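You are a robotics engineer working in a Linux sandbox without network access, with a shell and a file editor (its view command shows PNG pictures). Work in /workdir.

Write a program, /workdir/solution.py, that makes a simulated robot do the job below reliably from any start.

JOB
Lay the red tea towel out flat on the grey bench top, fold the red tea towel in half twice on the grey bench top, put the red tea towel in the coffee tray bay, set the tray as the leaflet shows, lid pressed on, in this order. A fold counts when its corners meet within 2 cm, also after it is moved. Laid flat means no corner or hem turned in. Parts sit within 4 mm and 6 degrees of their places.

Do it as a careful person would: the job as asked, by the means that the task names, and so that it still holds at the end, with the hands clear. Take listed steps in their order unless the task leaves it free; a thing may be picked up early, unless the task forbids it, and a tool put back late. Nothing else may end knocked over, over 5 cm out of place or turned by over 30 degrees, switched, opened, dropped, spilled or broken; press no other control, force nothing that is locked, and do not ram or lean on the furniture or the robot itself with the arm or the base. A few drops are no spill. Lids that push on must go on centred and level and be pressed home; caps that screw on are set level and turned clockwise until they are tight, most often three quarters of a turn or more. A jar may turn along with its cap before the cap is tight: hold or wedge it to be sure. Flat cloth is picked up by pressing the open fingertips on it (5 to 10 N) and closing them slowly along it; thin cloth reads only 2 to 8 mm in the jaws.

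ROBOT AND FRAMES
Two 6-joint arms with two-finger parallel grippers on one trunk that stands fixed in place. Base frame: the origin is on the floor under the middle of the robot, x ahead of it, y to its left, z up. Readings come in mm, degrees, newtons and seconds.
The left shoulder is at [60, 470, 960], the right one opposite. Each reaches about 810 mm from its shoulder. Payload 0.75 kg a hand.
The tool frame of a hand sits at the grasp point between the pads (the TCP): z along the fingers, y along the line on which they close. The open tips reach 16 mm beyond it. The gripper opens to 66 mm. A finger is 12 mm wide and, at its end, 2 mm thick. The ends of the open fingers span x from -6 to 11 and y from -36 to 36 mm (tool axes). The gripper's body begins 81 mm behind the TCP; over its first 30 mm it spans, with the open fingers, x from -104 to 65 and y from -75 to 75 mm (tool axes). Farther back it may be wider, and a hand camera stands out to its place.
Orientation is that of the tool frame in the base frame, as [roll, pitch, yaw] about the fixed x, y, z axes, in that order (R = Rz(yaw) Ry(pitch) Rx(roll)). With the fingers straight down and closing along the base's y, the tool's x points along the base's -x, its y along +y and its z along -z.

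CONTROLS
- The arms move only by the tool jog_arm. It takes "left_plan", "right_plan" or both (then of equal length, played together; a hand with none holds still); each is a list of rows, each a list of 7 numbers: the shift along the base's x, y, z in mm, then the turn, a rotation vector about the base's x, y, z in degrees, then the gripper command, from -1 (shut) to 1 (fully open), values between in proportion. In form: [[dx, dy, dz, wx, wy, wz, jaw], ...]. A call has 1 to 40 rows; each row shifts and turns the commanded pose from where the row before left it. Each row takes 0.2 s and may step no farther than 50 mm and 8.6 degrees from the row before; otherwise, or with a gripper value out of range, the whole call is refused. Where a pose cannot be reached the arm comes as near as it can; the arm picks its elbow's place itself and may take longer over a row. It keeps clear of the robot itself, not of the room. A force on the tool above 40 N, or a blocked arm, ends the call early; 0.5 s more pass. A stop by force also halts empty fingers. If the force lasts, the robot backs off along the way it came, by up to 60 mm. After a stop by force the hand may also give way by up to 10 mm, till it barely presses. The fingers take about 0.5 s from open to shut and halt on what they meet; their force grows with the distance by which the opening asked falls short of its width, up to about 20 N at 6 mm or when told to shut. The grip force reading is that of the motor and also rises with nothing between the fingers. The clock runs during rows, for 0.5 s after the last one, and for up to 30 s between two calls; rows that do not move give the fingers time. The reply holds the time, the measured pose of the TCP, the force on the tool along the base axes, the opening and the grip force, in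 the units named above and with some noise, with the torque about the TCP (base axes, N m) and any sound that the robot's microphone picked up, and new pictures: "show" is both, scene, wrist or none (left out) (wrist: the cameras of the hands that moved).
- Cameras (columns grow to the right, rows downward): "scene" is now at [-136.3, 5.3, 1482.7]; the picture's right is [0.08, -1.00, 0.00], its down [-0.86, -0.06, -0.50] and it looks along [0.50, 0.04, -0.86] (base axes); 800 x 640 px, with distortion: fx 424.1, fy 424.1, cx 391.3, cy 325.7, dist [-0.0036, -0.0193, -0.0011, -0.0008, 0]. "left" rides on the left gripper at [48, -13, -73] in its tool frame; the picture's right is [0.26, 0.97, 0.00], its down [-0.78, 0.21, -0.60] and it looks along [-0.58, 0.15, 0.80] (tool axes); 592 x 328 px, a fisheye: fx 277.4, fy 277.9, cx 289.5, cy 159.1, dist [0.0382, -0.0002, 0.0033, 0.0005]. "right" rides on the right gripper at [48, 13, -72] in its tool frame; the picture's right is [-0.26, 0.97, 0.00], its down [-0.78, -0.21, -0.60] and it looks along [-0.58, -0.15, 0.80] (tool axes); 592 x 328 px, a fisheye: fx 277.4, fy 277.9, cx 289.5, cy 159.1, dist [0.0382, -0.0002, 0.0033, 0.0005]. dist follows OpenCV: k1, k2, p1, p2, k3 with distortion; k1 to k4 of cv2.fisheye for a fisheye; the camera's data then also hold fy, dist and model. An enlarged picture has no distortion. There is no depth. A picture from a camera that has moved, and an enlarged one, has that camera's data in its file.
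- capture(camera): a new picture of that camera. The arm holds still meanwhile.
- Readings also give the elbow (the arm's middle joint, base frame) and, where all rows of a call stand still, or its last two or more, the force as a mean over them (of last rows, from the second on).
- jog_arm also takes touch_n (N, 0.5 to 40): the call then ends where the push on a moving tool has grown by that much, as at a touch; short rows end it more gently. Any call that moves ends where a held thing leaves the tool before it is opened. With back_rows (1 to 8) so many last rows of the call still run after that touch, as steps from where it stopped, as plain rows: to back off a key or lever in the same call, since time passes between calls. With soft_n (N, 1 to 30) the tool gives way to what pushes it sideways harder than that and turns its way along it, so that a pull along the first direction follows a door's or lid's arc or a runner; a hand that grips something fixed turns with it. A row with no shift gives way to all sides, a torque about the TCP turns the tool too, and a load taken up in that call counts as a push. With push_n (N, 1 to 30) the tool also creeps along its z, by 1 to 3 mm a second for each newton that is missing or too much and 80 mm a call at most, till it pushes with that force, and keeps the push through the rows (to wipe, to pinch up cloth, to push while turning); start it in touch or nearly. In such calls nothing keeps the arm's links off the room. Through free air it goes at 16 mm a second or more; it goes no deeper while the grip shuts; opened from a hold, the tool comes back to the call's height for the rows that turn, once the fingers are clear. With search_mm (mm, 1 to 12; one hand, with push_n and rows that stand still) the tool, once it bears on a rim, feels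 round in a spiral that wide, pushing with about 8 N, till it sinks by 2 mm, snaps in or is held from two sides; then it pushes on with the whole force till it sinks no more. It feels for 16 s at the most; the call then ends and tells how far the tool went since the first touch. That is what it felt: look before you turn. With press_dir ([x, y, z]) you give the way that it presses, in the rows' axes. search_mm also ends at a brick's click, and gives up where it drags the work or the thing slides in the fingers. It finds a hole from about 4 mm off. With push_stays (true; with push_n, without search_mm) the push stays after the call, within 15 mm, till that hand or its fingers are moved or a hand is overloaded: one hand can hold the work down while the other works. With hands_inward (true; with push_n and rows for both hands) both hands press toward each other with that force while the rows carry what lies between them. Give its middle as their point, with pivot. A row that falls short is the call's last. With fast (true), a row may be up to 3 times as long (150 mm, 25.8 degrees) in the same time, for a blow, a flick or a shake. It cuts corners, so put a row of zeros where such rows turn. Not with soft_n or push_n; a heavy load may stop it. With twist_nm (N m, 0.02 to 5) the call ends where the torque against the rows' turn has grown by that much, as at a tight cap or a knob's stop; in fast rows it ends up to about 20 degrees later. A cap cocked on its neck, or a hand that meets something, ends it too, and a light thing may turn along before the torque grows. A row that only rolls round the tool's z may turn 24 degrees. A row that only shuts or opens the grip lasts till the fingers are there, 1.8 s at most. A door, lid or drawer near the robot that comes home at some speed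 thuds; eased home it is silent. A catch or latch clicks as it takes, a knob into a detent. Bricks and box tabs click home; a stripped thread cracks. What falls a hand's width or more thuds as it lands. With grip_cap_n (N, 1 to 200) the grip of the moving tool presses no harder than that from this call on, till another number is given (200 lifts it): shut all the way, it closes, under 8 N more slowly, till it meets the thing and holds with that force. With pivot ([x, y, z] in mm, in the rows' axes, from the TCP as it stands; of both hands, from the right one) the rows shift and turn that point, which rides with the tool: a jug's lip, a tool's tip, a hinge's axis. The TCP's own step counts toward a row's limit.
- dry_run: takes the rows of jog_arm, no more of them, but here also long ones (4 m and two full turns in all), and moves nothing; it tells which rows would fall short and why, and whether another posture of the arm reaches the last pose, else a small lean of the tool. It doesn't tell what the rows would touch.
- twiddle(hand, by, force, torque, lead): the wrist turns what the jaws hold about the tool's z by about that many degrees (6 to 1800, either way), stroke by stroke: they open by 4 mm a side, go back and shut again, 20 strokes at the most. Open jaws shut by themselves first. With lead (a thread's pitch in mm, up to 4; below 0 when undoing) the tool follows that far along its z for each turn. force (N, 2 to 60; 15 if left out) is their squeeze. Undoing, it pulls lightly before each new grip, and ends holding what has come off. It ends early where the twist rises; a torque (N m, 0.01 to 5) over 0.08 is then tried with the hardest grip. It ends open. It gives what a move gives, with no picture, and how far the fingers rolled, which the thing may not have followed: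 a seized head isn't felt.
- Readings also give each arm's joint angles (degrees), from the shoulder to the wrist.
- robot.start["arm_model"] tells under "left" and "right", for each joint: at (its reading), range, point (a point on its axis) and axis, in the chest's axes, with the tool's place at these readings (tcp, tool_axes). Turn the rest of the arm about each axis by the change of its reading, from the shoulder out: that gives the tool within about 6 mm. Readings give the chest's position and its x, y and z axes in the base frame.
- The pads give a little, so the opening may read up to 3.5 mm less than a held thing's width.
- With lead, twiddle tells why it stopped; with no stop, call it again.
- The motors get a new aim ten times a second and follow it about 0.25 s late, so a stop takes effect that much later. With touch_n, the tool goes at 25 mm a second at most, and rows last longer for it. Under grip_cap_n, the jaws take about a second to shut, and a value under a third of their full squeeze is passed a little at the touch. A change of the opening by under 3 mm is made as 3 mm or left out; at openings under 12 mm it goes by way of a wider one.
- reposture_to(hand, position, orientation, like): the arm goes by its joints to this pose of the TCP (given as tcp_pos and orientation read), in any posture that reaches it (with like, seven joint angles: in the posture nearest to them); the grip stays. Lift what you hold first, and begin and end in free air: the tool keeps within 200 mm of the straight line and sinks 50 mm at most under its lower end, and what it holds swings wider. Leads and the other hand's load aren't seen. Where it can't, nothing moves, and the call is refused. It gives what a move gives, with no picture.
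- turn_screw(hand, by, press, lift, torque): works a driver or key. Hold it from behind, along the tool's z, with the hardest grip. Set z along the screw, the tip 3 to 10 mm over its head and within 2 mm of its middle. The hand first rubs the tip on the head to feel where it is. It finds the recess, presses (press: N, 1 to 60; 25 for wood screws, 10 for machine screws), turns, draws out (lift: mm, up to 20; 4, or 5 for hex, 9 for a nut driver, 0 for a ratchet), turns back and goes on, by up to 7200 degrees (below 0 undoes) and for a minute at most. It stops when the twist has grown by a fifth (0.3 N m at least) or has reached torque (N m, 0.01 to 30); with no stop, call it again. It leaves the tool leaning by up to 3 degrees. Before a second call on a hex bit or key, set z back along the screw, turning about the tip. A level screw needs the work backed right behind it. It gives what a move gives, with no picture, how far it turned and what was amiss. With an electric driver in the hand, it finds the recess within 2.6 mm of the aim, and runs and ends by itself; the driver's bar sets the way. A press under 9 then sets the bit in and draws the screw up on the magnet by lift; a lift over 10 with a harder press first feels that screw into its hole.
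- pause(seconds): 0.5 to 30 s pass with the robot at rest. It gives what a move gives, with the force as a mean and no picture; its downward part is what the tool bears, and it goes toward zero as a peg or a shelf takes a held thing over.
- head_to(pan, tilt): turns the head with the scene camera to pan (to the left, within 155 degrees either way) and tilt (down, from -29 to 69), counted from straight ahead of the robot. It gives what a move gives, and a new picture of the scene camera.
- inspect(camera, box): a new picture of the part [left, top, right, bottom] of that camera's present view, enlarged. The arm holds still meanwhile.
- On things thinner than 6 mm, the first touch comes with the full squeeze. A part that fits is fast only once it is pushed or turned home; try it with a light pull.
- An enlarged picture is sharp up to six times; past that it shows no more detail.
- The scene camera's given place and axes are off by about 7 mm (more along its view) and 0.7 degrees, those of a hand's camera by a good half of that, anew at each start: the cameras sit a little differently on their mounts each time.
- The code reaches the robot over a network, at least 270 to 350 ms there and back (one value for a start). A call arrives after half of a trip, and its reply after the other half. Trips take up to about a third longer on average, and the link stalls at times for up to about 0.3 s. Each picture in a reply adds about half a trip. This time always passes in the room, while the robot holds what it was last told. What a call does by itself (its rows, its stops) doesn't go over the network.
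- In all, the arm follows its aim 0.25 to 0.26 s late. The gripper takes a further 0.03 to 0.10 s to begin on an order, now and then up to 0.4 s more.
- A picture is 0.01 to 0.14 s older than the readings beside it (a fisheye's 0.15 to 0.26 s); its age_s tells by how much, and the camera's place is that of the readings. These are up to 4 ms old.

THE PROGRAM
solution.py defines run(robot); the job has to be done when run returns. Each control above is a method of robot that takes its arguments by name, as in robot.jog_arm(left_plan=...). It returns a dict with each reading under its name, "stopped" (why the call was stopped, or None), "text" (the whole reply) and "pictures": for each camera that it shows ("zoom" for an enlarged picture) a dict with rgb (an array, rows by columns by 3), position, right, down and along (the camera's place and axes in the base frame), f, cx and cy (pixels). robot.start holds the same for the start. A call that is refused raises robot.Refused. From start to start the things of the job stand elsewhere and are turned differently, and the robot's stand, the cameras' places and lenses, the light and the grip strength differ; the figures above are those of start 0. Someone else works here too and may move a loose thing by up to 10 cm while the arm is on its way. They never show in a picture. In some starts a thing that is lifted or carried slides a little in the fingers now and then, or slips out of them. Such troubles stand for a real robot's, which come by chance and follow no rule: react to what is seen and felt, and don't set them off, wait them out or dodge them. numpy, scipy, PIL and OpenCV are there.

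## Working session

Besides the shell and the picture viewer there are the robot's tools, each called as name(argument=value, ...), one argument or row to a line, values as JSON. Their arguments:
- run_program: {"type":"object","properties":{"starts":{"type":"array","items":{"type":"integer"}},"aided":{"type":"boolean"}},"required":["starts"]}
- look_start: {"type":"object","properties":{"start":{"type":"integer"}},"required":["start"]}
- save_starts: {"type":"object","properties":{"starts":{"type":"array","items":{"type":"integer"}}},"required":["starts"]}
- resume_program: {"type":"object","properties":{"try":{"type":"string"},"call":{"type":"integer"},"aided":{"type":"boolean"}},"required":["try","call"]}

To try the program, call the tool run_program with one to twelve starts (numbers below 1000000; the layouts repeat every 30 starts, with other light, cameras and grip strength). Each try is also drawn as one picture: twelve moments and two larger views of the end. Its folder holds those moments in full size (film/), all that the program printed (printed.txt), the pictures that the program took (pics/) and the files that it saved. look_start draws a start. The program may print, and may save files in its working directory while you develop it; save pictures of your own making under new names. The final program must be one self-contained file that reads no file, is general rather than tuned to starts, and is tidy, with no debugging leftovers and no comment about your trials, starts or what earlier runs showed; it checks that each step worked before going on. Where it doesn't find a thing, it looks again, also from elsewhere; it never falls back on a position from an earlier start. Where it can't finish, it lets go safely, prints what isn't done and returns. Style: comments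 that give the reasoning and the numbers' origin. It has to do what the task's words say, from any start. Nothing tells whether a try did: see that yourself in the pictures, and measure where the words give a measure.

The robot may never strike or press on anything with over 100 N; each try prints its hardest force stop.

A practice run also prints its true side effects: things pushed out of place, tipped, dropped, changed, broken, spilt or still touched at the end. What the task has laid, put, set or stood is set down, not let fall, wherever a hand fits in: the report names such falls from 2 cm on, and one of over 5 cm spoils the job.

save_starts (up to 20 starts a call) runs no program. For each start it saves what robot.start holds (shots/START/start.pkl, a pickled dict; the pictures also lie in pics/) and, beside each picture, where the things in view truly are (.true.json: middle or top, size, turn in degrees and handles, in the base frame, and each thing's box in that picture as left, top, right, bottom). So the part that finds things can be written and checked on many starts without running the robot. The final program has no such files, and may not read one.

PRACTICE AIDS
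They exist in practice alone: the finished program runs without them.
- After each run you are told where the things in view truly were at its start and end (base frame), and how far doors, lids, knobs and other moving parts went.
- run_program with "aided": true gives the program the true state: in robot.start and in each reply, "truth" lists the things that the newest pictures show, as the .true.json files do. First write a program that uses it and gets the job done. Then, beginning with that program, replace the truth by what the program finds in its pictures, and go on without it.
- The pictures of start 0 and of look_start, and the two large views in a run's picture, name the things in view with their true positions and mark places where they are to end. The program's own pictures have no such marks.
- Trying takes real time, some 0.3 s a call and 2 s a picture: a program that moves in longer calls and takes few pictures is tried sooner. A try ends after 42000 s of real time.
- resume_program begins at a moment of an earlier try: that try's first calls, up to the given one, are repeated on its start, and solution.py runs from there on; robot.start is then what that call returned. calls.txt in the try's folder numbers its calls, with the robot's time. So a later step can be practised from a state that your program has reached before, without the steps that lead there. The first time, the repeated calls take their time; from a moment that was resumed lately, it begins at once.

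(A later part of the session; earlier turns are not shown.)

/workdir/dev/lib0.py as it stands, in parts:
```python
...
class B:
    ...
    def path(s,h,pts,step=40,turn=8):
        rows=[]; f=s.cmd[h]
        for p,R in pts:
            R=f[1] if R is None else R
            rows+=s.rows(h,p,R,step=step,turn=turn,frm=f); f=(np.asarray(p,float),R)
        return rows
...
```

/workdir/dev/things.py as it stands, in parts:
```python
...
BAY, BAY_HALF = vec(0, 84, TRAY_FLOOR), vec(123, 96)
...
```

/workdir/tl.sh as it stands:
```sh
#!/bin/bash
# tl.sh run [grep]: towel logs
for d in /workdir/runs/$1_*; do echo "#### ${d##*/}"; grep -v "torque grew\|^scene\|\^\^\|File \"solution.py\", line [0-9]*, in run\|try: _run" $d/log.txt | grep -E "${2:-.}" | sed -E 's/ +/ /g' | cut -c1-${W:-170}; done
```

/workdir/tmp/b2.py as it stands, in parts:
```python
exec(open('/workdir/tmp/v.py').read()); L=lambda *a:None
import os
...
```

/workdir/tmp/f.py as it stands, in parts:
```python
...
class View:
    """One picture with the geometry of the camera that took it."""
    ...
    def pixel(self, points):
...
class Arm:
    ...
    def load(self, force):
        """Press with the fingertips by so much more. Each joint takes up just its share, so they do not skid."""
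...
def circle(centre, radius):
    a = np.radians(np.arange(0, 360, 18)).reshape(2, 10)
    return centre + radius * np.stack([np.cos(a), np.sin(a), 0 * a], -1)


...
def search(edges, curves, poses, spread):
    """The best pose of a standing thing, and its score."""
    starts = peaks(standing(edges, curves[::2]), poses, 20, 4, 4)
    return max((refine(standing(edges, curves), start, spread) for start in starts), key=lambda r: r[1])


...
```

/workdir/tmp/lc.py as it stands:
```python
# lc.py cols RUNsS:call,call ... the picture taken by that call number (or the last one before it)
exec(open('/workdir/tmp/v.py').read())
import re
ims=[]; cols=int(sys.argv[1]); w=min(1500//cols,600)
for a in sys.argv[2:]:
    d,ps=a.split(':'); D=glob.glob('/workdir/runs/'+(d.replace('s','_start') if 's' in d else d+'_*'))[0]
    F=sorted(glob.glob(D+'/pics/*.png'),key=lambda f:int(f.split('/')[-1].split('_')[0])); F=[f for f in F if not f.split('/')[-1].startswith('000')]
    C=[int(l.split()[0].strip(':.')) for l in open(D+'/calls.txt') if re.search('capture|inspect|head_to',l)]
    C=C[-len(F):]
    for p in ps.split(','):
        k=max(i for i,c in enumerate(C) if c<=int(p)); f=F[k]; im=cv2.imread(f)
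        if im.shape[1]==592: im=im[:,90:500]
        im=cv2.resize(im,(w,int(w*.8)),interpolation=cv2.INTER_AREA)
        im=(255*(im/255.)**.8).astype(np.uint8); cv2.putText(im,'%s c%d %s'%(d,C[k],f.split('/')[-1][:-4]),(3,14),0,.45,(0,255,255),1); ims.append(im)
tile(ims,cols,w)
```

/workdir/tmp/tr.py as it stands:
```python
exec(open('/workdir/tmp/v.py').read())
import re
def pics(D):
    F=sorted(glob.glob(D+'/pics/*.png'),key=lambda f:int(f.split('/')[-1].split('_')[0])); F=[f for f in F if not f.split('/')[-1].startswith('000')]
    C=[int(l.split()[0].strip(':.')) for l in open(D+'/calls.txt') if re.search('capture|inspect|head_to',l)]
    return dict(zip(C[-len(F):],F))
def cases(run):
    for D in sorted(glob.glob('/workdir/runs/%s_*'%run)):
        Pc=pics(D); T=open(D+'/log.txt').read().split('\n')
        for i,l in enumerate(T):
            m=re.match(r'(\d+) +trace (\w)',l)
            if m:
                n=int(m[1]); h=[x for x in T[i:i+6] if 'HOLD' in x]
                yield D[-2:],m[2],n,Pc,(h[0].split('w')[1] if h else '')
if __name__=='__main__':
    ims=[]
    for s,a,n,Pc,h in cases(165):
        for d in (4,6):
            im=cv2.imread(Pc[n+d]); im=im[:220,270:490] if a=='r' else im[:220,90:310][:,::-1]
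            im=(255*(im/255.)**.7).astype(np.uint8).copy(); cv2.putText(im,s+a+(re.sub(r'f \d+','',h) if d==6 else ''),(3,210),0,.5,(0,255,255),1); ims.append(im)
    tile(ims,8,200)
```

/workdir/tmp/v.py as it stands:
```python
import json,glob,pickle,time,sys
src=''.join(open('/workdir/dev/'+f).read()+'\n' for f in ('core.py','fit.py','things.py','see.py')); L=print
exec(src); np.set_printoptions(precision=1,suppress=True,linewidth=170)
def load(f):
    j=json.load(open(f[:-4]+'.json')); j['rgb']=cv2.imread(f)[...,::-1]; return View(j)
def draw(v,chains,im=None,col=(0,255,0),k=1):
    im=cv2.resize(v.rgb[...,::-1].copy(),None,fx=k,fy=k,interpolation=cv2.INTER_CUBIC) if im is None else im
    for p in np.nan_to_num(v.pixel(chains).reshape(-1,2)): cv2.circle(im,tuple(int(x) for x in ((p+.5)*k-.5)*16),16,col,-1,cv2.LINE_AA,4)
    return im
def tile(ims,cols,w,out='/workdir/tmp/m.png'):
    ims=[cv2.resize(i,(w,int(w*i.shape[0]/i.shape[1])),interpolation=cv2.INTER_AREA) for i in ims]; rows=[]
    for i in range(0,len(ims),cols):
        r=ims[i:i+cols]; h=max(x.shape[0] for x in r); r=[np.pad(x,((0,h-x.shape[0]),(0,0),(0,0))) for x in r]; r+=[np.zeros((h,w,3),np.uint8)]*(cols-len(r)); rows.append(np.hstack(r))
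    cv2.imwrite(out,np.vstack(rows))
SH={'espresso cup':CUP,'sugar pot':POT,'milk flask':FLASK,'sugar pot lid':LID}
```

```bash
cd /workdir && W=150 ./tl.sh 168 "UNDONE|LONG HEM|sides short|trace"
```

```text
#### 168_start17
122 UNDONE t=210 the towel left the fingers 
251 LONG HEM 434.7
 sides short [ 0.5 -3. 38.5 36.7] blunt [4.1 1.9 5.7 0.3] ang [95. 95. 72. 90.] area 0.858 4
306 trace r [18.8 45.1] floor 750 entry 105 off -2 end 23 30: 40,7 40,12 40,20 19,38 w 1.6
328 trace l [12. 10.] floor 747 entry 309 off 6 end 10 28: 40,33 40,28 40,27 40,26 20,5 w 1.4
 sides short [-8.6 -4. 36.5 36.8] blunt [3. 3. 2.2 3.2] ang [89. 93. 86. 81.] area 0.879 4
384 trace r [22.4 44.8] floor 750 entry 106 off -4 end 62 30: 40,0 w 66.1
398 trace r [26.6 60.8] floor 750 entry 103 off -4 end 62 30: 40,2 w 66.1
412 trace r [42.8 82.6] floor 749 entry 96 off -4 end 62 30: 40,0 w 66.1
414 UNDONE t=754 a corner could not be scooped up 
506 LONG HEM 931.3
 sides short [-6.2 16.4 -1.5 -3.2] blunt [2.3 4. 3.7 3.6] ang [93. 89. 71. 91.] area 0.975 4
563 trace r [ 5.5 34.9] floor 750 entry 113 off -1 end 23 31: 40,12 40,5 40,5 23,0 w 0.0
577 trace r [ 2.4 34. ] floor 749 entry 114 off -4 end 62 30: 40,0 w 64.1
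597 trace r [12.8 60.8] floor 749 entry 99 off -4 end 23 30: 40,4 40,3 40,1 13,1 w 0.0
599 UNDONE t=1106 a corner could not be scooped up 
736 LONG HEM 1340.5
 sides short [-2.4 1.6 46.3 38.1] blunt [9.7 0.9 1.9 2.6] ang [108. 95. 85. 88.] area 0.867 5
792 trace r [13.1 36. ] floor 750 entry 114 off -4 end 23 30: 40,8 40,8 40,0 17,0 w 1.8
814 trace l [15. 6.] floor 747 entry 309 off 13 end 10 25: 40,35 40,30 40,28 40,23 24,22 w 1.6
#### 168_start18
173 UNDONE t=253 two opposite corners could not be caught 
232 UNDONE t=328 the hanging towel is not in sight 
263 UNDONE t=371 the hanging towel is not in sight 
389 UNDONE t=525 two opposite corners could not be caught 
558 LONG HEM 773.8
 sides short [-5.7 9.8 0.1 -5.3] blunt [2.1 3.7 3.2 4.5] ang [101. 89. 83. 89.] area 1.002 4
613 trace r [-12. 10.] floor 747 entry 139 off 10 end 36 34: 40,19 40,18 29,19 w 1.8
635 trace l [-22. 8.1] floor 745 entry 314 off 30 end 17 30: 40,33 40,31 40,24 31,3 27,0 w 0.0
655 trace l [-38. 14.1] floor 754 entry 320 off 35 end 23 40: 40,11 40,0 40,0 27,0 w 0.0
669 trace l [-39. 13.1] floor 789 entry 319 off 31 end 62 39: 40,0 w 63.8
671 UNDONE t=1001 a corner could not be scooped up 
722 LONG HEM 1108.1
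 sides short [75.7 50.3 1.9 16.4] blunt [3.6 3.8 1.6 0. ] ang [ 96. 126. 95. 38.] area 0.811 5
735 UNDONE t=1133 the near hem does not lie free 
833 LONG HEM 1321.3
 sides short [29.5 22.5 -0.2 64. ] blunt [ 3.1 3.5 1.6 20.2] ang [ 97. 136. 90. 107.] area 0.885 6
890 trace r [ 8.6 -16.7] floor 747 entry 166 off 6 end 13 22: 35,27 40,28 40,33 42,33 29,0 w 1.6
904 trace l [-17.9 -2.6] floor 744 entry 269 off 19 end 62 36: 40,0 w 66.0
918 trace l [-18.7 19.3] floor 745 entry 305 off 34 end 62 40: 40,0 w 66.0
#### 168_start19
103 LONG HEM 205.4
 sides short [ 16.4 8.5 106.2 -2.5] blunt [ 9.8 3.1 11.6 1.4] ang [116. 88. 89. 87.] area 0.854 5
158 trace r [-18.9 36.6] floor 739 entry 113 off -2 end 29 30: 40,12 40,16 32,18 27,21 w 1.6
184 trace l [-21.6 12.7] floor 742 entry 298 off 28 end 6 19: 40,44 40,37 33,27 30,24 34,24 33,18 26,22 w 1.8
 sides short [ 0.1 -0.1 -6. -1.5] blunt [2.6 0.9 3.1 1.4] ang [88. 90. 83. 89.] area 1.004 4
242 trace r [-23.8 38.1] floor 740 entry 113 off 2 end 36 32: 40,9 40,17 26,21 w 1.8
264 trace l [-11. 9.1] floor 742 entry 312 off 23 end 18 37: 40,26 40,23 40,21 30,18 26,19 w 2.0
361 UNDONE t=703 the corners do not meet 
473 LONG HEM 924.0
477 UNDONE t=933 the towel left the fingers 
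536 LONG HEM 1038.9
 sides short [ 2. 9.9 11.2 0.8] blunt [6.4 2.6 6.2 2.4] ang [96. 90. 61. 90.] area 0.944 4
589 trace r [-17.4 38.3] floor 739 entry 114 off 0 end 39 31: 40,10 35,17 28,23 w 2.0
609 trace l [-10.9 7.2] floor 742 entry 312 off 20 end 23 36: 40,26 40,19 40,26 25,22 w 1.8
 sides short [-2.3 14.6 -1.6 -7.8] blunt [2.6 2.3 1.3 5.9] ang [88. 89. 98. 77.] area 0.985 4
669 trace r [-17.8 39.1] floor 739 entry 112 off 2 end 35 32: 40,6 34,18 30,20 28,22 w 1.8
689 trace l [-3.9 12. ] floor 743 entry 317 off 20 end 23 36: 40,27 40,24 40,26 25,27 w 1.8
726 UNDONE t=1394 the first fold is askew 
#### 168_start20
152 LONG HEM 305.4
 sides short [35.1 15.3 14.9 -4.6] blunt [4. 2.3 5.5 1.8] ang [116. 86. 69. 87.] area 0.903 4
207 trace r [ 1.4 45. ] floor 746 entry 105 off -4 end 36 30: 40,10 40,14 25,16 w 2.1
227 trace l [-6. -3.1] floor 743 entry 267 off 16 end 30 22: 40,40 40,31 31,25 25,26 w 1.9
 sides short [-0.2 14.7 8.3 -2.3] blunt [2.7 1.4 0.5 2. ] ang [89. 92. 91. 85.] area 0.973 4
289 trace r [ 2.3 45. ] floor 746 entry 105 off -4 end 23 30: 40,17 40,5 40,12 27,14 w 1.6
309 trace l [1. 1.] floor 743 entry 303 off 15 end 23 28: 40,30 40,32 40,29 25,24 w 1.6
463 UNDONE t=932 the fold came apart on the way 
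614 LONG HEM 1197.0
 sides short [ 6.7 9.2 3.6 -4.8] blunt [7.2 2.9 4.4 2. ] ang [114. 87. 90. 78.] area 0.980 5
668 trace r [-23.1 41.5] floor 746 entry 109 off -4 end 23 30: 40,11 40,13 40,24 24,11 w 1.9
692 trace l [3.1 3.9] floor 743 entry 298 off 9 end 3 33: 40,28 40,25 40,20 40,21 32,22 25,22 w 1.9
 sides short [-2.4 5. -2. -5.9] blunt [1.4 2.6 5.3 7.1] ang [91. 91. 93. 87.] area 1.003 4
752 trace r [11.1 33. ] floor 746 entry 117 off -4 end 23 30: 40,15 40,14 40,24 25,26 w 1.6
#### 168_start21
101 LONG HEM 206.8
 sides short [-5.7 8.2 76.2 3.4] blunt [1.3 3.1 9.2 0.4] ang [ 92. 89. 48. 106.] area 0.863 5
158 trace r [-24.9 8.3] floor 740 entry 139 off 0 end 31 27: 40,32 40,26 30,27 26,28 w 1.6
180 trace l [7. 2.9] floor 746 entry 309 off 12 end 10 30: 40,26 40,32 40,25 40,17 20,16 w 2.0
 sides short [ 9.5 -2.5 1. 7.1] blunt [1.1 2.9 1.6 1.1] ang [ 91. 102. 87. 92.] area 0.987 4
236 trace r [-15. 4.] floor 740 entry 146 off 4 end 49 24: 40,36 27,31 w 1.6
256 trace l [-4. 15.] floor 746 entry 310 off 23 end 23 33: 40,32 40,23 40,16 28,3 w 1.6
352 UNDONE t=705 the corners do not meet 
515 LONG HEM 1034.5
 sides short [-2.9 7.6 0.2 0.6] blunt [2.6 1. 2.1 0.3] ang [93. 90. 91. 86.] area 0.985 4
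572 trace r [-13.9 6.2] floor 739 entry 141 off 4 end 23 28: 40,32 40,27 40,22 25,22 w 0.0
596 trace r [25.4 23.6] floor 741 entry 124 off -4 end -3 20: 40,43 40,22 40,2 40,0 40,0 26,0 w 0.0
616 trace r [29. -1.5] floor 739 entry 149 off -4 end 23 30: 40,16 40,11 40,12 27,0 w 2.0
630 trace l [-8.9 4.1] floor 746 entry 305 off -4 end 62 30: 40,0 w 65.5
644 trace l [ 2.4 22. ] floor 746 entry 337 off -4 end 62 30: 40,0 w 65.5
658 trace l [19.1 8.7] floor 746 entry 340 off 35 end 62 40: 40,0 w 65.5
660 UNDONE t=1325 a corner could not be scooped up 
#### 168_start22
106 LONG HEM 213.2
 sides short [-6.1 5.8 -5.3 5.7] blunt [1.4 2. 0.7 3.8] ang [89. 92. 86. 82.] area 0.977 4
159 trace r [-16.9 19. ] floor 742 entry 130 off 10 end 49 34: 40,25 22,26 w 1.8
177 trace l [ 0.1 31. ] floor 742 entry 337 off 35 end 36 27: 40,42 40,31 24,23 w 1.6
#### 168_start23
166 LONG HEM 312.9
 sides short [ -5.9 20.5 48.5 -13.3] blunt [ 3.2 2.8 17.3 5.6] ang [95. 91. 56. 67.] area 0.846 4
221 trace r [-9.1 35. ] floor 747 entry 115 off -4 end 36 30: 40,24 40,12 26,27 w 1.7
239 trace l [-16. 11.] floor 741 entry 313 off 35 end 36 32: 40,36 40,27 29,25 w 1.7
 sides short [ 1.7 -0.8 0.1 1.3] blunt [4.1 1.8 2.3 2.8] ang [85. 95. 91. 92.] area 1.004 4
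297 trace r [-6.9 33. ] floor 747 entry 117 off -4 end 36 30: 40,18 40,26 27,35 w 1.6
319 trace l [-10. 4.] floor 741 entry 302 off 35 end 10 31: 40,29 40,36 40,26 40,19 29,0 w 0.0
339 trace l [-16. 18.] floor 741 entry 316 off 35 end 28 33: 40,33 40,28 33,30 28,21 w 1.7
#### 168_start24
159 LONG HEM 285.6
 sides short [-1.7 13.3 7. 6.6] blunt [3.1 1.1 2.9 4.3] ang [102. 92. 89. 105.] area 0.985 5
214 trace r [-29.5 -28.5] floor 746 entry 177 off 24 end 40 31: 40,32 34,30 24,27 w 1.7
238 trace l [-29.2 -10.5] floor 745 entry 291 off 33 end -3 30: 40,37 40,24 40,23 40,24 40,24 23,5 w 1.7
 sides short [-4.9 5. -1.8 2.6] blunt [2.8 0.6 2.2 0.4] ang [ 88. 101. 98. 95.] area 1.014 4
298 trace r [-22.9 -6.4] floor 746 entry 156 off -4 end 30 10: 40,51 40,49 31,17 24,0 w 2.0
322 trace l [-13.9 -6.2] floor 746 entry 300 off 18 end -3 36: 40,20 40,27 40,28 40,23 40,17 23,20 w 1.7
419 UNDONE t=781 the corners do not meet 
513 LONG HEM 965.0
515 UNDONE t=972 the towel left the fingers 
596 LONG HEM 1130.0
 sides short [ 95.8 -14.1 80.8 33.6] blunt [ 3.8 1.2 11.4 1.9] ang [133. 90. 46. 93.] area 0.683 5
609 UNDONE t=1160 the near hem does not lie free 
#### 168_start25
110 LONG HEM 204.1
 sides short [-1.5 6.3 3.5 1.9] blunt [2.9 1.8 1.4 3.9] ang [85. 89. 86. 93.] area 0.984 4
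167 trace r [20.4 44.8] floor 744 entry 105 off -4 end 33 17: 40,19 36,34 30,35 19,33 w 1.7
187 trace l [-13.9 7.1] floor 741 entry 310 off 24 end 30 30: 40,28 40,31 31,32 27,26 w 1.7
#### 168_start26
100 LONG HEM 210.6
 sides short [27.3 14.3 63. -2.9] blunt [5.4 1.9 4.7 0.7] ang [117. 88. 70. 91.] area 0.858 4
157 trace r [13.3 34.5] floor 743 entry 113 off 1 end 23 31: 40,18 40,28 40,21 21,28 w 1.6
179 trace l [ 0.9 -2. ] floor 746 entry 292 off 4 end 10 32: 40,21 40,20 40,21 40,14 19,16 w 1.7
 sides short [-2.6 0.5 1.6 1.4] blunt [4.3 1.9 2.4 1.9] ang [93. 91. 91. 91.] area 1.006 4
237 trace r [-11.5 35.8] floor 743 entry 113 off -4 end 49 21: 40,37 28,39 w 1.7
257 trace l [-28.8 -17.4] floor 747 entry 284 off 25 end 23 30: 40,30 40,33 40,27 24,28 w 1.7
294 UNDONE t=592 the first fold is askew 
596 UNDONE t=1130 two opposite corners could not be caught 
717 LONG HEM 1375.6
 sides short [-5. 13.5 8.1 -1.8] blunt [1.8 1.1 0. 3. ] ang [88. 90. 31. 88.] area 0.926 4
772 trace r [-4.8 45.1] floor 743 entry 102 off -4 end 36 30: 40,21 40,26 25,33 w 1.8
#### 168_start27
105 LONG HEM 209.9
 sides short [-0.3 16.5 0.3 14.9] blunt [2.5 4.2 0.9 8.2] ang [87. 90. 94. 76.] area 0.943 4
160 trace r [-1. 4.] floor 742 entry 144 off 13 end 40 28: 40,33 34,29 25,14 w 1.8
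184 trace l [-16. -15.] floor 744 entry 291 off 12 end -3 34: 40,22 40,22 40,23 40,18 40,16 22,18 w 1.8
 sides short [-2.2 -0.2 33.4 38.3] blunt [1.8 2.1 3.5 0.8] ang [93. 90. 77. 90.] area 0.871 4
241 trace r [-18. -1.7] floor 742 entry 152 off 13 end 49 24: 40,44 23,34 w 1.8
261 trace l [-12. 0.2] floor 744 entry 303 off 21 end 23 30: 40,34 40,25 40,26 24,26 w 1.8
 sides short [ 1.1 31.6 36.6 -4.4] blunt [0.8 2.6 2.9 0. ] ang [94. 90. 89. 39.] area 0.843 5
319 trace r [-7.1 -8.9] floor 742 entry 157 off 14 end 44 28: 40,33 30,29 24,27 w 1.8
343 trace l [-23.1 -17.8] floor 744 entry 283 off 22 end -3 36: 40,27 40,23 40,25 40,24 40,24 21,25 w 1.8
 sides short [-4.2 4.5 0.2 0.4] blunt [1. 1.8 1.7 2.2] ang [89. 92. 92. 93.] area 1.009 4
401 trace r [-15. -4.9] floor 742 entry 153 off 19 end 49 26: 40,48 26,39 w 1.8
421 trace l [-12. -5.9] floor 744 entry 301 off 16 end 23 32: 40,30 40,29 40,28 23,30 w 1.8
456 UNDONE t=899 the first fold is askew 
538 UNDONE t=1051 no tip of the triangle lies free 
606 LONG HEM 1186.6
 sides short [21.3 22. -2.1 10.7] blunt [2. 1. 2.2 2.3] ang [ 90. 135. 82. 96.] area 0.964 5
657 trace r [ 2. -24.] floor 742 entry 174 off 18 end 49 28: 40,35 28,25 w 1.8
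679 trace l [-18. -15.] floor 744 entry 288 off 23 end 10 36: 40,28 40,29 40,25 40,20 22,28 w 1.8
 sides short [ 11.1 -0.2 -10. -5.1] blunt [1.6 2.3 2.8 3. ] ang [87. 94. 78. 86.] area 0.989 4
735 trace r [-21.1 -11.8] floor 742 entry 162 off 7 end 62 33: 27,51 w 1.8
#### 168_start28
108 LONG HEM 217.3
 sides short [-0.4 1.7 -4.3 -4.8] blunt [1.3 2. 2.2 1.6] ang [91. 88. 87. 91.] area 1.005 4
160 trace r [-23. 11.] floor 742 entry 137 off 0 end 49 28: 40,31 17,36 w 1.6
180 trace l [-18. 14.] floor 746 entry 317 off 35 end 29 24: 40,38 40,34 32,26 25,24 w 1.9
217 UNDONE t=421 the first fold is askew 
319 LONG HEM 618.6
 sides short [ 8.1 9.9 -9.8 17.6] blunt [2. 6.9 2.7 7.5] ang [ 89. 118. 83. 58.] area 0.957 5
370 trace r [-19. -4.] floor 743 entry 154 off -1 end 49 23: 40,36 20,37 w 1.6
394 trace l [-7. 5.] floor 747 entry 302 off 35 end -3 38: 40,30 40,14 40,23 40,22 40,17 20,19 w 1.9
 sides short [-5.4 0.3 -1. -6.4] blunt [0.5 3.4 3.2 2.2] ang [89. 87. 97. 88.] area 1.015 4
450 trace r [-22. 9.1] floor 743 entry 141 off -4 end 54 20: 33,47 29,41 w 1.6
468 trace l [-0.9 14. ] floor 747 entry 319 off 33 end 36 21: 40,43 40,36 25,26 w 1.9
503 UNDONE t=984 the first fold is askew 
602 LONG HEM 1175.6
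 sides short [-5.1 46.6 12.8 1.8] blunt [8.4 2.1 7.5 2.5] ang [ 98. 91. 63. 100.] area 0.925 4
653 trace r [-22. 9.] floor 742 entry 140 off -4 end 49 20: 40,42 27,36 w 1.9
675 trace l [-1. 1.] floor 747 entry 310 off 33 end 17 26: 40,44 40,31 40,24 31,0 26,0 w 1.9
 sides short [ 8.4 3.2 -4. -11.7] blunt [3. 3.8 9.7 4.2] ang [94. 98. 98. 75.] area 0.998 4
729 trace r [-24. 10.] floor 743 entry 139 off 1 end 62 31: 32,0 w 66.0
747 trace r [-13. 34.] floor 743 entry 128 off -4 end 43 30: 40,22 31,19 28,19 w 1.6
```

```bash
cd /workdir && cat tmp/fl.py; grep -H "SHEET" runs/168_*/log.txt | sed -E 's/runs.168_start//; s/.log.txt:/ /; s/ +/ /g' | awk '{printf "%s:%s ",$1,$2}'; echo; grep -h -B0 "BITE" runs/168_start17/log.txt
```

```text
__name__='x'; exec(open('/workdir/tmp/tr.py').read())
ims=[]
for D in sorted(glob.glob('/workdir/runs/%s_*'%sys.argv[1])):
    Pc=pics(D); T=open(D+'/log.txt').read()
    for m in re.finditer(r'(\d+) SHEET ([^\n]*)\n +sides short \[([^\]]*)\] blunt \[([^\]]*)\].*area ([\d.]+)',T):
        f=max(*map(float,m[3].split()),*[1.25*float(x) for x in m[4].split()],350*(1-float(m[5])))
        if f<float(sys.argv[2]):
            im=cv2.imread(Pc[int(m[1])]); cv2.putText(im,'%s %.0f %s'%(D[-7:],f,m[2].split('top')[-1]),(3,36),0,1.3,(0,255,255),3); ims.append(im)
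tile(ims,6,300)
17:264 17:346 17:519 17:749 18:571 18:735 18:846 19:116 19:202 19:549 19:627 20:165 20:245 20:627 20:710 21:114 21:198 21:528 22:119 23:179 23:257 24:172 24:256 24:609 25:123 26:113 26:197 26:730 27:118 27:202 27:279 27:361 27:619 27:697 28:121 28:332 28:412 28:615 28:693 
   BITE l 35 -2 15 23 283
   BITE r 21 -1 3 11 285
--
   BITE l 29 -2 -6 27 293
   BITE r 39 -5 8 36 293
--
   BITE l 79 -2 9 23 244
   BITE r 18 -3 8 16 294
--
   BITE l 47 -3 14 18 267
   BITE r 42 -1 8 -2 251
```

```bash
cd /workdir && python3 tmp/lc.py 6 168s17:264,346,519,749 168s18:735,846 168s19:116,549 168s20:165,627 168s21:114 168s23:179 168s24:172,609 168s26:113,730 168s27:118,202,279,619 168s28:332,615,693 168s22:119 && echo ok
```

```text
ok
```

View /workdir/tmp/m.png

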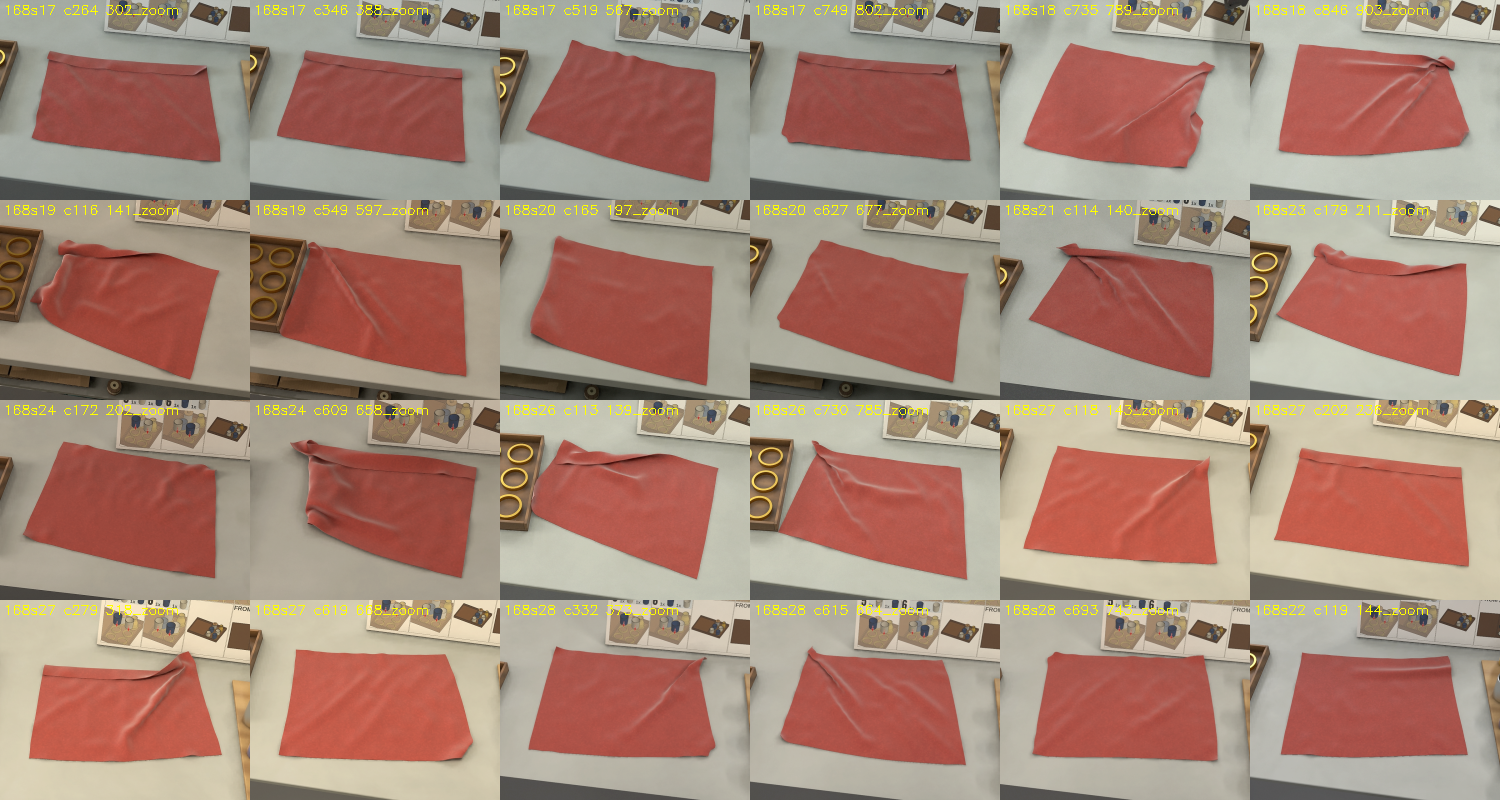

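```bash
cd /workdir && sed -n 333,347p runs/168_start17/calls.txt | tr '\n' ';'; python3 tmp/lc.py 6 168s17:254,258,336,340 168s27:192,196 168s19:106,110 168s23:169,173 168s26:103,107 168s20:155,159 168s21:104,108 168s27:609,613 168s28:322,326 168s18:725,729 168s22:109,113 && echo ok; grep -H "BITE" runs/168_*/log.txt | sed -E 's/runs.168_start//; s/.log.txt://; s/ +/ /g; s/BITE//' | paste - - 
```

```text
333 595.9 s capture;334 599.3 s jog_arm;335 601.3 s jog_arm;336 601.6 s inspect;337 604.1 s jog_arm;338 605.9 s pause;339 612.7 s jog_arm;340 613.0 s inspect;341 614.4 s jog_arm;342 615.6 s pause;343 619.0 s jog_arm;344 624.1 s jog_arm;345 624.4 s capture;346 624.8 s inspect;347 630.2 s jog_arm;ok
17  l 35 -2 15 23 283	17  r 21 -1 3 11 285
17  l 29 -2 -6 27 293	17  r 39 -5 8 36 293
17  l 79 -2 9 23 244	17  r 18 -3 8 16 294
17  l 47 -3 14 18 267	17  r 42 -1 8 -2 251
18  l 21 5 9 5 280	18  r 13 0 17 9 291
18  l 13 12 32 -2 283	18  r 44 -4 -11 26 285
18  l 16 9 26 15 296	18  r 87 6 3 3 214
19  l 90 -9 19 2 231	19  r 9 -11 32 -0 291
19  l 28 3 24 27 294	19  r 22 -1 20 19 292
19  l 18 4 16 14 292	19  r 78 -2 19 11 229
19  l 25 1 -4 16 291	19  r 21 3 22 21 295
19  l 31 4 12 31 295	19  r 22 6 29 24 298
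20  l 58 -4 -8 33 279	20  r -0 -4 18 1 298
20  l 29 -29 3 21 290	20  r 42 -17 24 7 261
20  l 98 -41 -18 39 241	20  r 15 -14 31 9 293
20  l 26 -13 18 16 287	20  r 23 -4 2 22 294
21  l 81 -15 18 7 222	21  r 7 4 28 -6 285
21  l 14 3 -7 15 296	21  r 34 5 23 31 292
21  l 20 5 23 18 293	21  r 13 4 27 3 286
22  l 0 -4 22 -4 294	22  r 80 22 17 -0 221
23  l 88 -11 15 2 223	23  r 22 -2 8 18 293
23  l 35 -3 21 36 296	23  r 34 -7 26 34 295
24  l 57 -3 3 40 280	24  r 3 -7 9 -9 284
24  l 7 -0 12 8 296	24  r 30 -3 13 29 295
24  l 116 -19 21 4 243	24  r 30 1 2 22 289
25  l 23 6 18 15 288	25  r 47 -0 5 42 291
26  l 108 -27 7 -11 183	26  r 5 -9 23 -1 297
26  l 22 -1 21 25 298	26  r 24 -3 6 17 288
26  l 63 -4 25 18 250	26  r 19 -1 14 21 298
27  l 4 9 17 -4 288	27  r 62 6 19 24 259
27  l 18 -3 6 21 298	27  r 26 5 -19 16 287
27  l 33 -1 6 32 294	27  r 37 10 25 37 295
27  l 19 -2 4 21 297	27  r 35 0 14 34 295
27  l 17 -2 17 4 283	27  r 23 34 32 11 283
27  l 17 -2 9 18 296	27  r 30 -13 24 29 294
28  l 25 -2 20 18 288	28  r 14 8 24 15 297
28  l 5 1 12 5 296	28  r 53 7 25 13 255
28  l 29 -0 2 25 291	28  r 37 -1 17 36 295
28  l 44 1 -16 36 287	28  r 37 4 8 24 285
28  l 19 2 -5 2 278	28  r 39 14 29 38 294
```

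View /workdir/tmp/m.png

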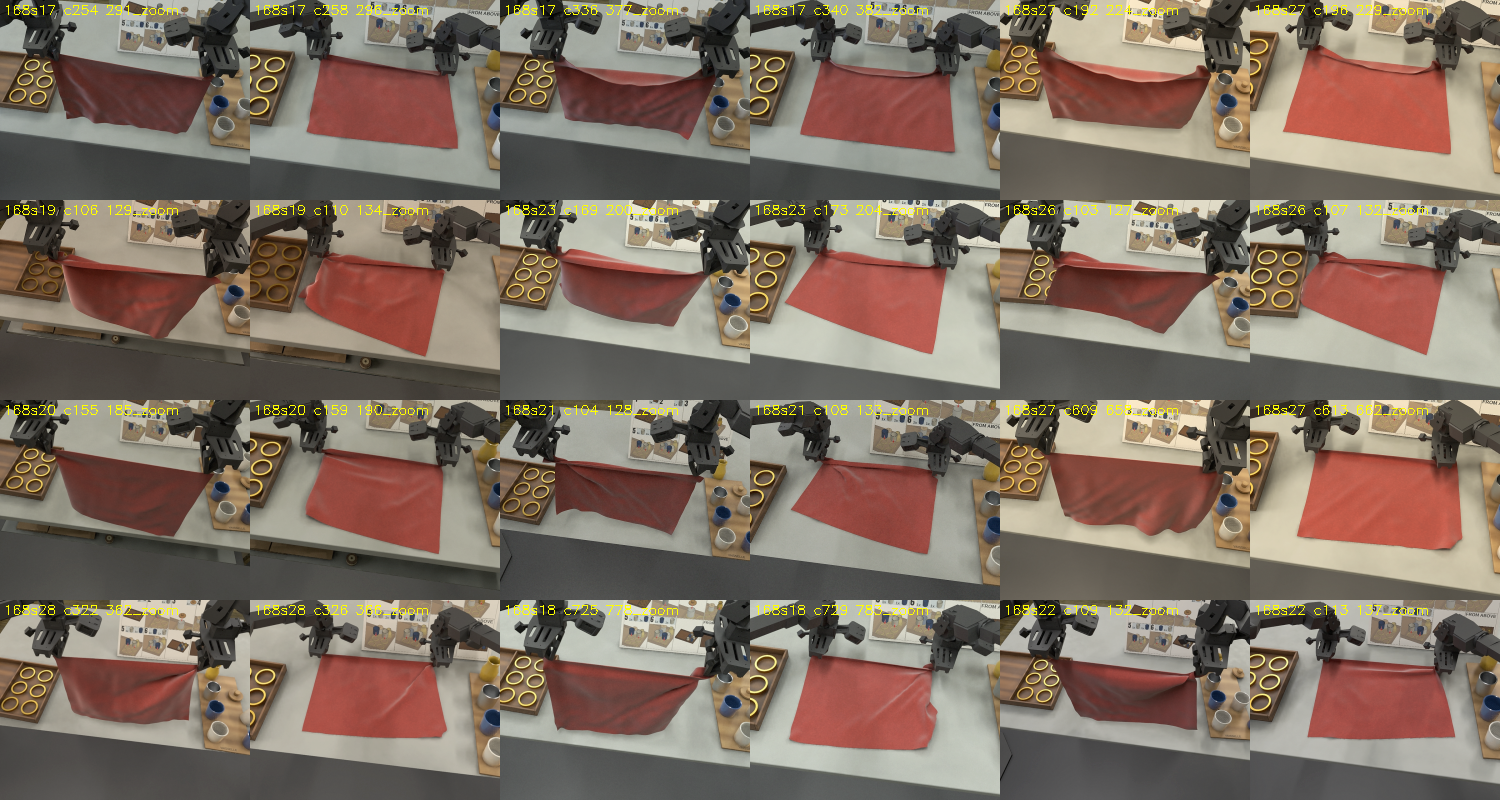

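```bash
cd /workdir && cat > tmp/ck.py <<'E'
import sys,glob,pickle
sys.path.insert(0,'/workdir/tmp')
from f import *
exec(open('/workdir/tmp/v.py').read())
ims=[]
for a in sys.argv[2:]:
    d,ps=a.split(':')
    for p in ps.split(','):
        vd,C,c,u,w=pickle.load(open('/workdir/runs/%s/check%03d.pkl'%(d.replace('s','_start'),int(p)),'rb')); v=View.__new__(View); v.__dict__=vd
        im=v.rgb[...,::-1].copy()
        for q in v.pixel(C): cv2.circle(im,tuple(int(x) for x in q),4,(0,255,0),1)
        cv2.circle(im,tuple(int(x) for x in v.pixel(c)),4,(255,0,0),2)
        cv2.putText(im,d+' '+p,(3,24),0,.9,(0,255,255),2); ims.append(im)
n=int(sys.argv[1]); tile(ims,n,1500//n)
E
python3 tmp/ck.py 3 168s22:276,318 168s20:358,420 168s25:284,326 && echo ok; grep -h -A1 "piece" runs/168_start2[02]/log.txt | sed -E 's/ +/ /g' | cut -c1-120 | grep -v "^--"
```

```text
ok
 piece [441.8 31.5] 88 393 x 144 fill 0.954
 beyond 29 8
 piece [519.3 117.4] 37 402 x 145 fill 0.950
 STOP 374 stopped in row 19 (left hand): the torque grew by the amount asked; the commanded pose is now the me
 piece [440.5 -36.8] 42 204 x 153 fill 0.908
419 FOLD2 t=822 UV (0 0 1) (-15 10 11) (-7 -2 7) (-3 -9 1) top 26 MAX 25
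 piece [519.3 132.9] -48 205 x 161 fill 0.928
433 SHOVED UV (0 0 1) (-15 10 11) (-6 -1 7) (-2 -9 1) top 25 MAX 25
 piece [491.5 592.1] -10 199 x 167 fill 0.908
462 BAY UV (0 0 7) (-23 30 14) (-18 22 14) (-2 -0 9) top 32 MAX 39
 piece [410.9 57.6] 90 397 x 155 fill 0.934
 beyond -0 10
 piece [495.8 121.1] 41 404 x 152 fill 0.948
 STOP 232 stopped in row 17 (left hand): the torque grew by the amount asked; the commanded pose is now the me
 piece [414.6 -63.3] 51 205 x 163 fill 0.950
275 FOLD2 t=553 UV (0 0 1) (-8 -6 7) (9 -3 2) (-3 1 3) top 34 MAX 18
 piece [496.2 134.4] -63 205 x 160 fill 0.944
289 SHOVED UV (0 0 1) (-9 -6 7) (9 -2 2) (-4 1 3) top 32 MAX 18
 piece [441.8 615.7] -3 200 x 155 fill 0.921
317 BAY UV (0 0 7) (-7 -6 13) (10 3 9) (-1 4 9) top 31 MAX 19
```

View /workdir/tmp/m.png

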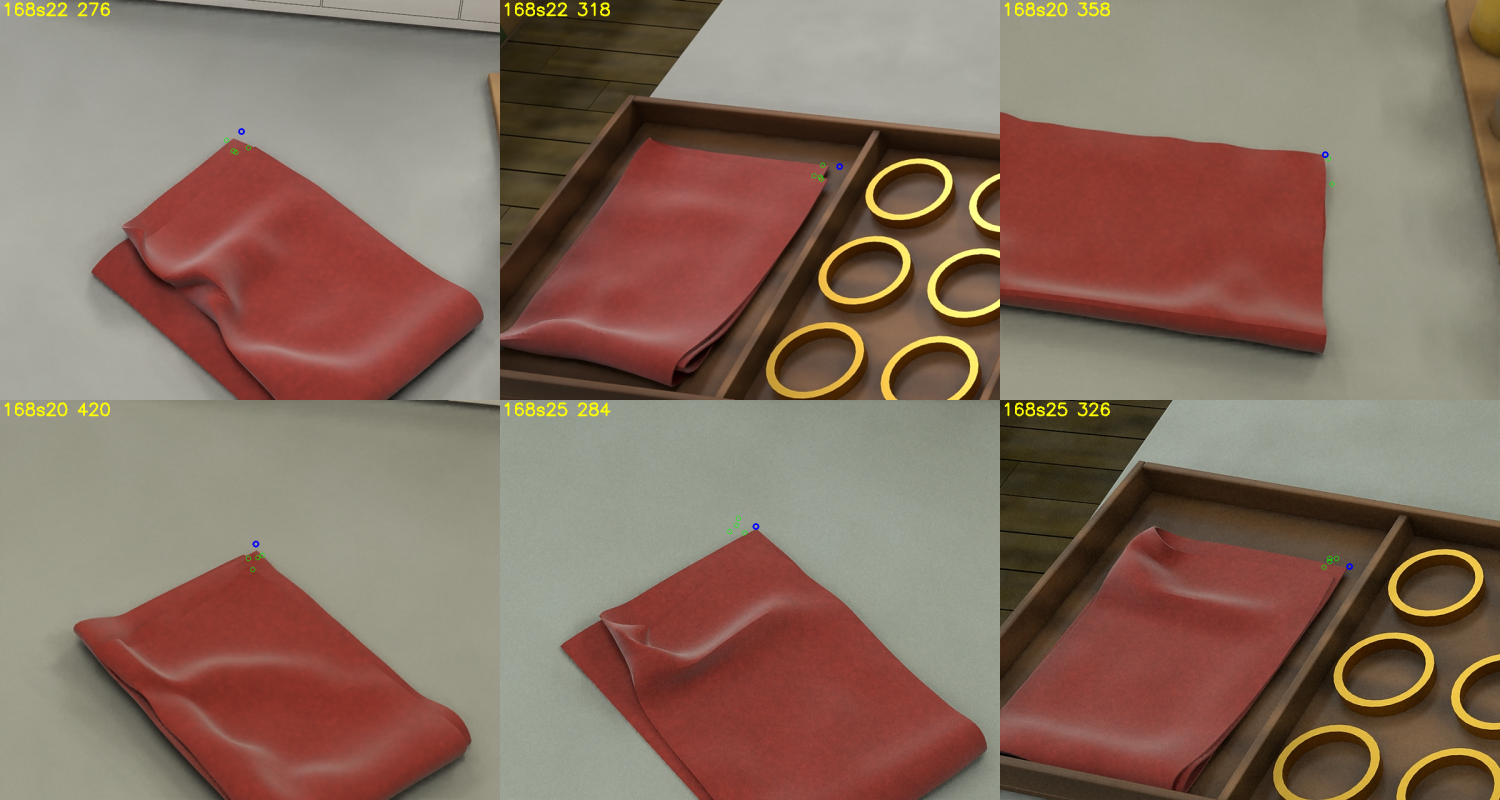

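```bash
cd /workdir && cat > tmp/ly.py <<'E'
import sys,glob,re,numpy as np
np.set_printoptions(precision=1,suppress=True,linewidth=170)
A=[];B=[]
for run in sys.argv[1:]:
  for D in sorted(glob.glob('/workdir/runs/%s_*'%run)):
    hold=[]
    for l in open(D+'/log.txt'):
        q=lambda: np.array([[float(x) for x in m] for m in re.findall(r'(-?\d+),(-?\d+),(-?\d+)',l)])
        if 'HOLD' in l: hold.append(re.sub(r' d\d+| f \d+|HOLD| w','',l.strip()))
        if ' roll ' in l: roll=[[x for x in l.split()[2:] if x[0]==s][-1] for s in 'lr']
        if 'DRAGGED' in l:
            C=q(); m=C.mean(0); k={(int(c[0]>m[0]),int(c[1]>m[1])):i for i,c in enumerate(C)}; o=[k.get(x,0) for x in ((1,1),(0,1),(0,0),(1,0))]
        if 'FOLD1' in l:
            C=q()[o]; u=C[0]-C[3]; u=u[:2]/np.linalg.norm(u[:2]); M=np.array([u,[-u[1],u[0]]]); a=np.r_[M@(C[1]-C[0])[:2],M@(C[2]-C[3])[:2]]; A.append(a)
            print(D[-11:].replace('_start','s'),l.split()[0],'N-F l',a[:2].round(),'r',a[2:].round(),*hold[-2:],*roll)
        if re.search('FOLD2|BAY UV',l):
            C=np.array([[float(x) for x in m.split()] for m in re.findall(r'\(([^)]*)\)',l)])[o]; C[:,:2]-=C[0,:2].copy()
            print('          ',l.split()[1],*['(%d %d %d)'%tuple(c) for c in C[1:]],l.split()[-1])
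            if 'FOLD2' in l: B.append(np.r_[(C[3]-C[2])[:2]-a[2:]*(1,-1),(C[2:,:2].mean(0)-C[:2,:2].mean(0))])
A=np.array(A);B=np.array(B); A=A[abs(A).max(1)<35]
print(A.mean(0),A.std(0)); print(B)
E
python3 tmp/ly.py 167 168
```

```text
167s12 254 N-F l [-12.   1.] r [-9.  7.]  l a28 1.8 (15 -4 9)  r a13 2.4 (30 3 20) l36:152 r78:141
           FOLD2 (-11 -1 4) (11 17 1) (-5 14 6) 28
167s12 545 N-F l [ 7. 66.] r [-6. 66.]  l a16 1.7 (-2 -4 35)  r a25 2.2 (32 -9 3) l62:145 r62:145
167s13 235 N-F l [-1.  7.] r [-12.   5.]  l a22 1.6 (18 -1 36)  r a16 1.6 (10 -2 38) l67:154 r55:152
167s14 237 N-F l [-4.  5.] r [-9.  8.]  l a27 1.9 (9 -2 28)  r a17 1.8 (10 -0 38) l54:143 r56:150
           FOLD2 (-4 3 3) (1 16 6) (-13 10 6) 17
           BAY (-5 3 9) (-5 18 12) (-15 14 12) 21
167s15 248 N-F l [6. 9.] r [4. 0.]  l a15 1.9 (7 -3 29)  r a22 1.6 (8 2 36) l64:145 r62:149
           FOLD2 (5 7 4) (5 17 4) (6 21 6) 23
167s15 834 N-F l [4. 6.] r [0. 0.]  l a17 1.8 (0 -2 29)  r a23 1.6 (7 2 39) l63:153 r60:149
167s16 420 N-F l [-8.  8.] r [-3.  2.]  l a25 1.7 (8 -4 30)  r a18 1.7 (13 -1 35) l56:147 r62:153
           FOLD2 (-9 7 12) (22 20 4) (9 25 6) 35
/167s3 228 N-F l [ 4. -3.] r [-2.  5.]  l a29 1.8 (12 -0 30)  r a22 1.8 (14 1 32) l37:151 r48:151
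           FOLD2 (4 -7 3) (21 9 2) (17 0 6) 24
/167s4 224 N-F l [3. 1.] r [-8. -0.]  l a22 1.6 (17 -1 18)  r a28 1.8 (25 2 32) l37:151 r57:145
           FOLD2 (-1 -1 6) (22 14 1) (9 18 7) 28
/167s4 534 N-F l [4. 4.] r [1. 8.]  l a21 1.8 (12 -2 29)  r a21 1.8 (17 6 23) l50:151 r56:147
           FOLD2 (1 1 5) (20 23 4) (1 15 22) 31
/167s5 337 N-F l [-9.  3.] r [2. 6.]  l a22 1.4 (13 -3 39)  r a22 1.8 (17 4 36) l74:153 r66:152
           FOLD2 (-9 3 14) (17 24 3) (3 21 5) 35
/167s5 681 N-F l [-0.  4.] r [2. 2.]  l a30 1.8 (26 -9 24)  r a27 1.8 (14 -4 34) l50:146 r49:150
           FOLD2 (-5 -1 4) (20 14 4) (6 4 5) 29
/167s6 383 N-F l [-2.  0.] r [-12.   2.]  l a27 1.6 (11 -1 40)  r a17 1.6 (6 -2 39) l56:153 r56:151
           FOLD2 (-2 -1 2) (9 11 3) (-7 13 9) 17
/167s6 747 N-F l [5. 1.] r [ 3. -3.]  l a24 1.8 (12 -4 32)  r a19 1.8 (8 -1 8) l45:154 r25:148
/167s7 510 N-F l [2. 6.] r [-3.  4.]  l a26 1.6 (11 -10 35)  r a22 1.6 (16 -3 32) l48:150 r48:144
           FOLD2 (-9 -2 8) (11 20 1) (-5 10 6) 30
/167s9 240 N-F l [-2.  5.] r [-0.  7.]  l a22 1.6 (10 -4 34)  r a18 1.6 (-1 -3 39) l67:142 r67:154
           FOLD2 (-2 2 11) (14 23 3) (1 18 6) 27
/167s9 853 N-F l [-10.  -1.] r [-6.  4.]  l a19 1.6 (-16 -4 37)  r a27 1.8 (19 1 36) l57:151 r43:150
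168s19 299 N-F l [-5. -2.] r [-9. 10.]  l a17 2.0 (9 0 22)  r a21 1.8 (25 3 31) l56:147 r54:147
           FOLD2 (-5 -2 2) (1 -3 2) (-12 -4 7) 14
168s19 724 N-F l [ 6. -2.] r [-8. 16.]  l a19 1.6 (17 1 33)  r a17 1.6 (17 1 22) l60:146 r53:151
168s20 356 N-F l [-2. -9.] r [  3. -18.]  l a14 1.4 (16 1 40)  r a24 1.4 (23 -3 25) l84:153 r25:153
           FOLD2 (-3 -9 1) (-7 -2 7) (-15 10 11) 25
           BAY (-2 0 9) (-18 22 14) (-23 30 14) 39
168s21 289 N-F l [-1.  6.] r [-4. 13.]  l a21 1.6 (17 2 14)  r a28 1.6 (17 4 38) l60:147 r63:146
           FOLD2 (-2 5 3) (11 4 5) (-4 -7 6) 18
168s22 214 N-F l [-5.  1.] r [-5. 12.]  l a26 1.6 (16 1 29)  r a29 1.8 (24 -2 34) l49:151 r54:154
           FOLD2 (-3 1 3) (9 -3 2) (-8 -6 7) 18
           BAY (-1 4 9) (10 3 9) (-7 -6 13) 19
168s23 372 N-F l [-2.  1.] r [2. 0.]  l a13 1.6 (-1 1 34)  r a32 1.6 (22 -3 42) l64:149 r62:146
           FOLD2 (-2 1 3) (7 6 3) (-1 11 7) 12
           BAY (-2 3 9) (5 8 9) (0 9 12) 10
168s24 357 N-F l [-1.  8.] r [11.  3.]  l a21 1.7 (12 -2 30)  r a25 1.7 (-11 -2 34) l54:147 r58:154
           FOLD2 (0 9 2) (-3 -8 2) (-68 0 19) 71
168s25 222 N-F l [ 3. -8.] r [-3.  1.]  l a25 1.7 (25 9 33)  r a21 1.5 (22 -5 36) l53:150 r66:154
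           FOLD2 (0 -6 3) (3 -10 4) (-9 -4 6) 14
           BAY (1 0 9) (2 -5 10) (-10 -2 12) 12
168s26 292 N-F l [-10.  -6.] r [13. -4.]  l a22 1.6 (18 1 38)  r a22 1.7 (29 7 45) l81:148 r61:153
168s27 454 N-F l [-14.  -6.] r [-12.  10.]  l a3 1.8 (-19 3 29)  r a25 1.8 (24 -10 32) l78:142 r60:153
168s28 215 N-F l [ 0. 79.] r [-5. 74.]  l a28 1.9 (10 2 25)  r a34 1.6 (20 4 44) l57:144 r59:147
168s28 501 N-F l [-19.   9.] r [-11.   8.]  l a34 1.9 (22 -12 25)  r a23 1.6 (24 7 39) l60:146 r61:146
[-2.6  1.7 -2.8  4. ] [6.4 5.1 6.6 6.5]
[[ -6.8   3.7   8.5  16. ]
 [ -4.9   1.9  -4.   11.5]
 [ -3.    4.    3.   15.5]
 [-10.    7.   20.   19. ]
 [ -2.   -4.   17.    8. ]
 [ -5.    3.6  16.   16.5]
 [-20.   -0.   10.   18.5]
 [-15.7   3.1  14.5  21. ]
 [-16.   -8.   15.5   9.5]
 [ -4.1   4.4   2.   12.5]
 [-13.1  -5.9   7.5  16. ]
 [-13.    2.    8.5  19.5]
 [ -4.3   9.2  -3.   -2.5]
 [-10.8  -5.9  -9.5   8.5]
 [-10.6   1.9   4.5  -4. ]
 [-12.3   9.1   2.   -5. ]
 [-10.    5.    4.    8. ]
 [-75.8  10.8 -35.5  -8.5]
 [ -9.    7.   -3.   -4. ]]
```

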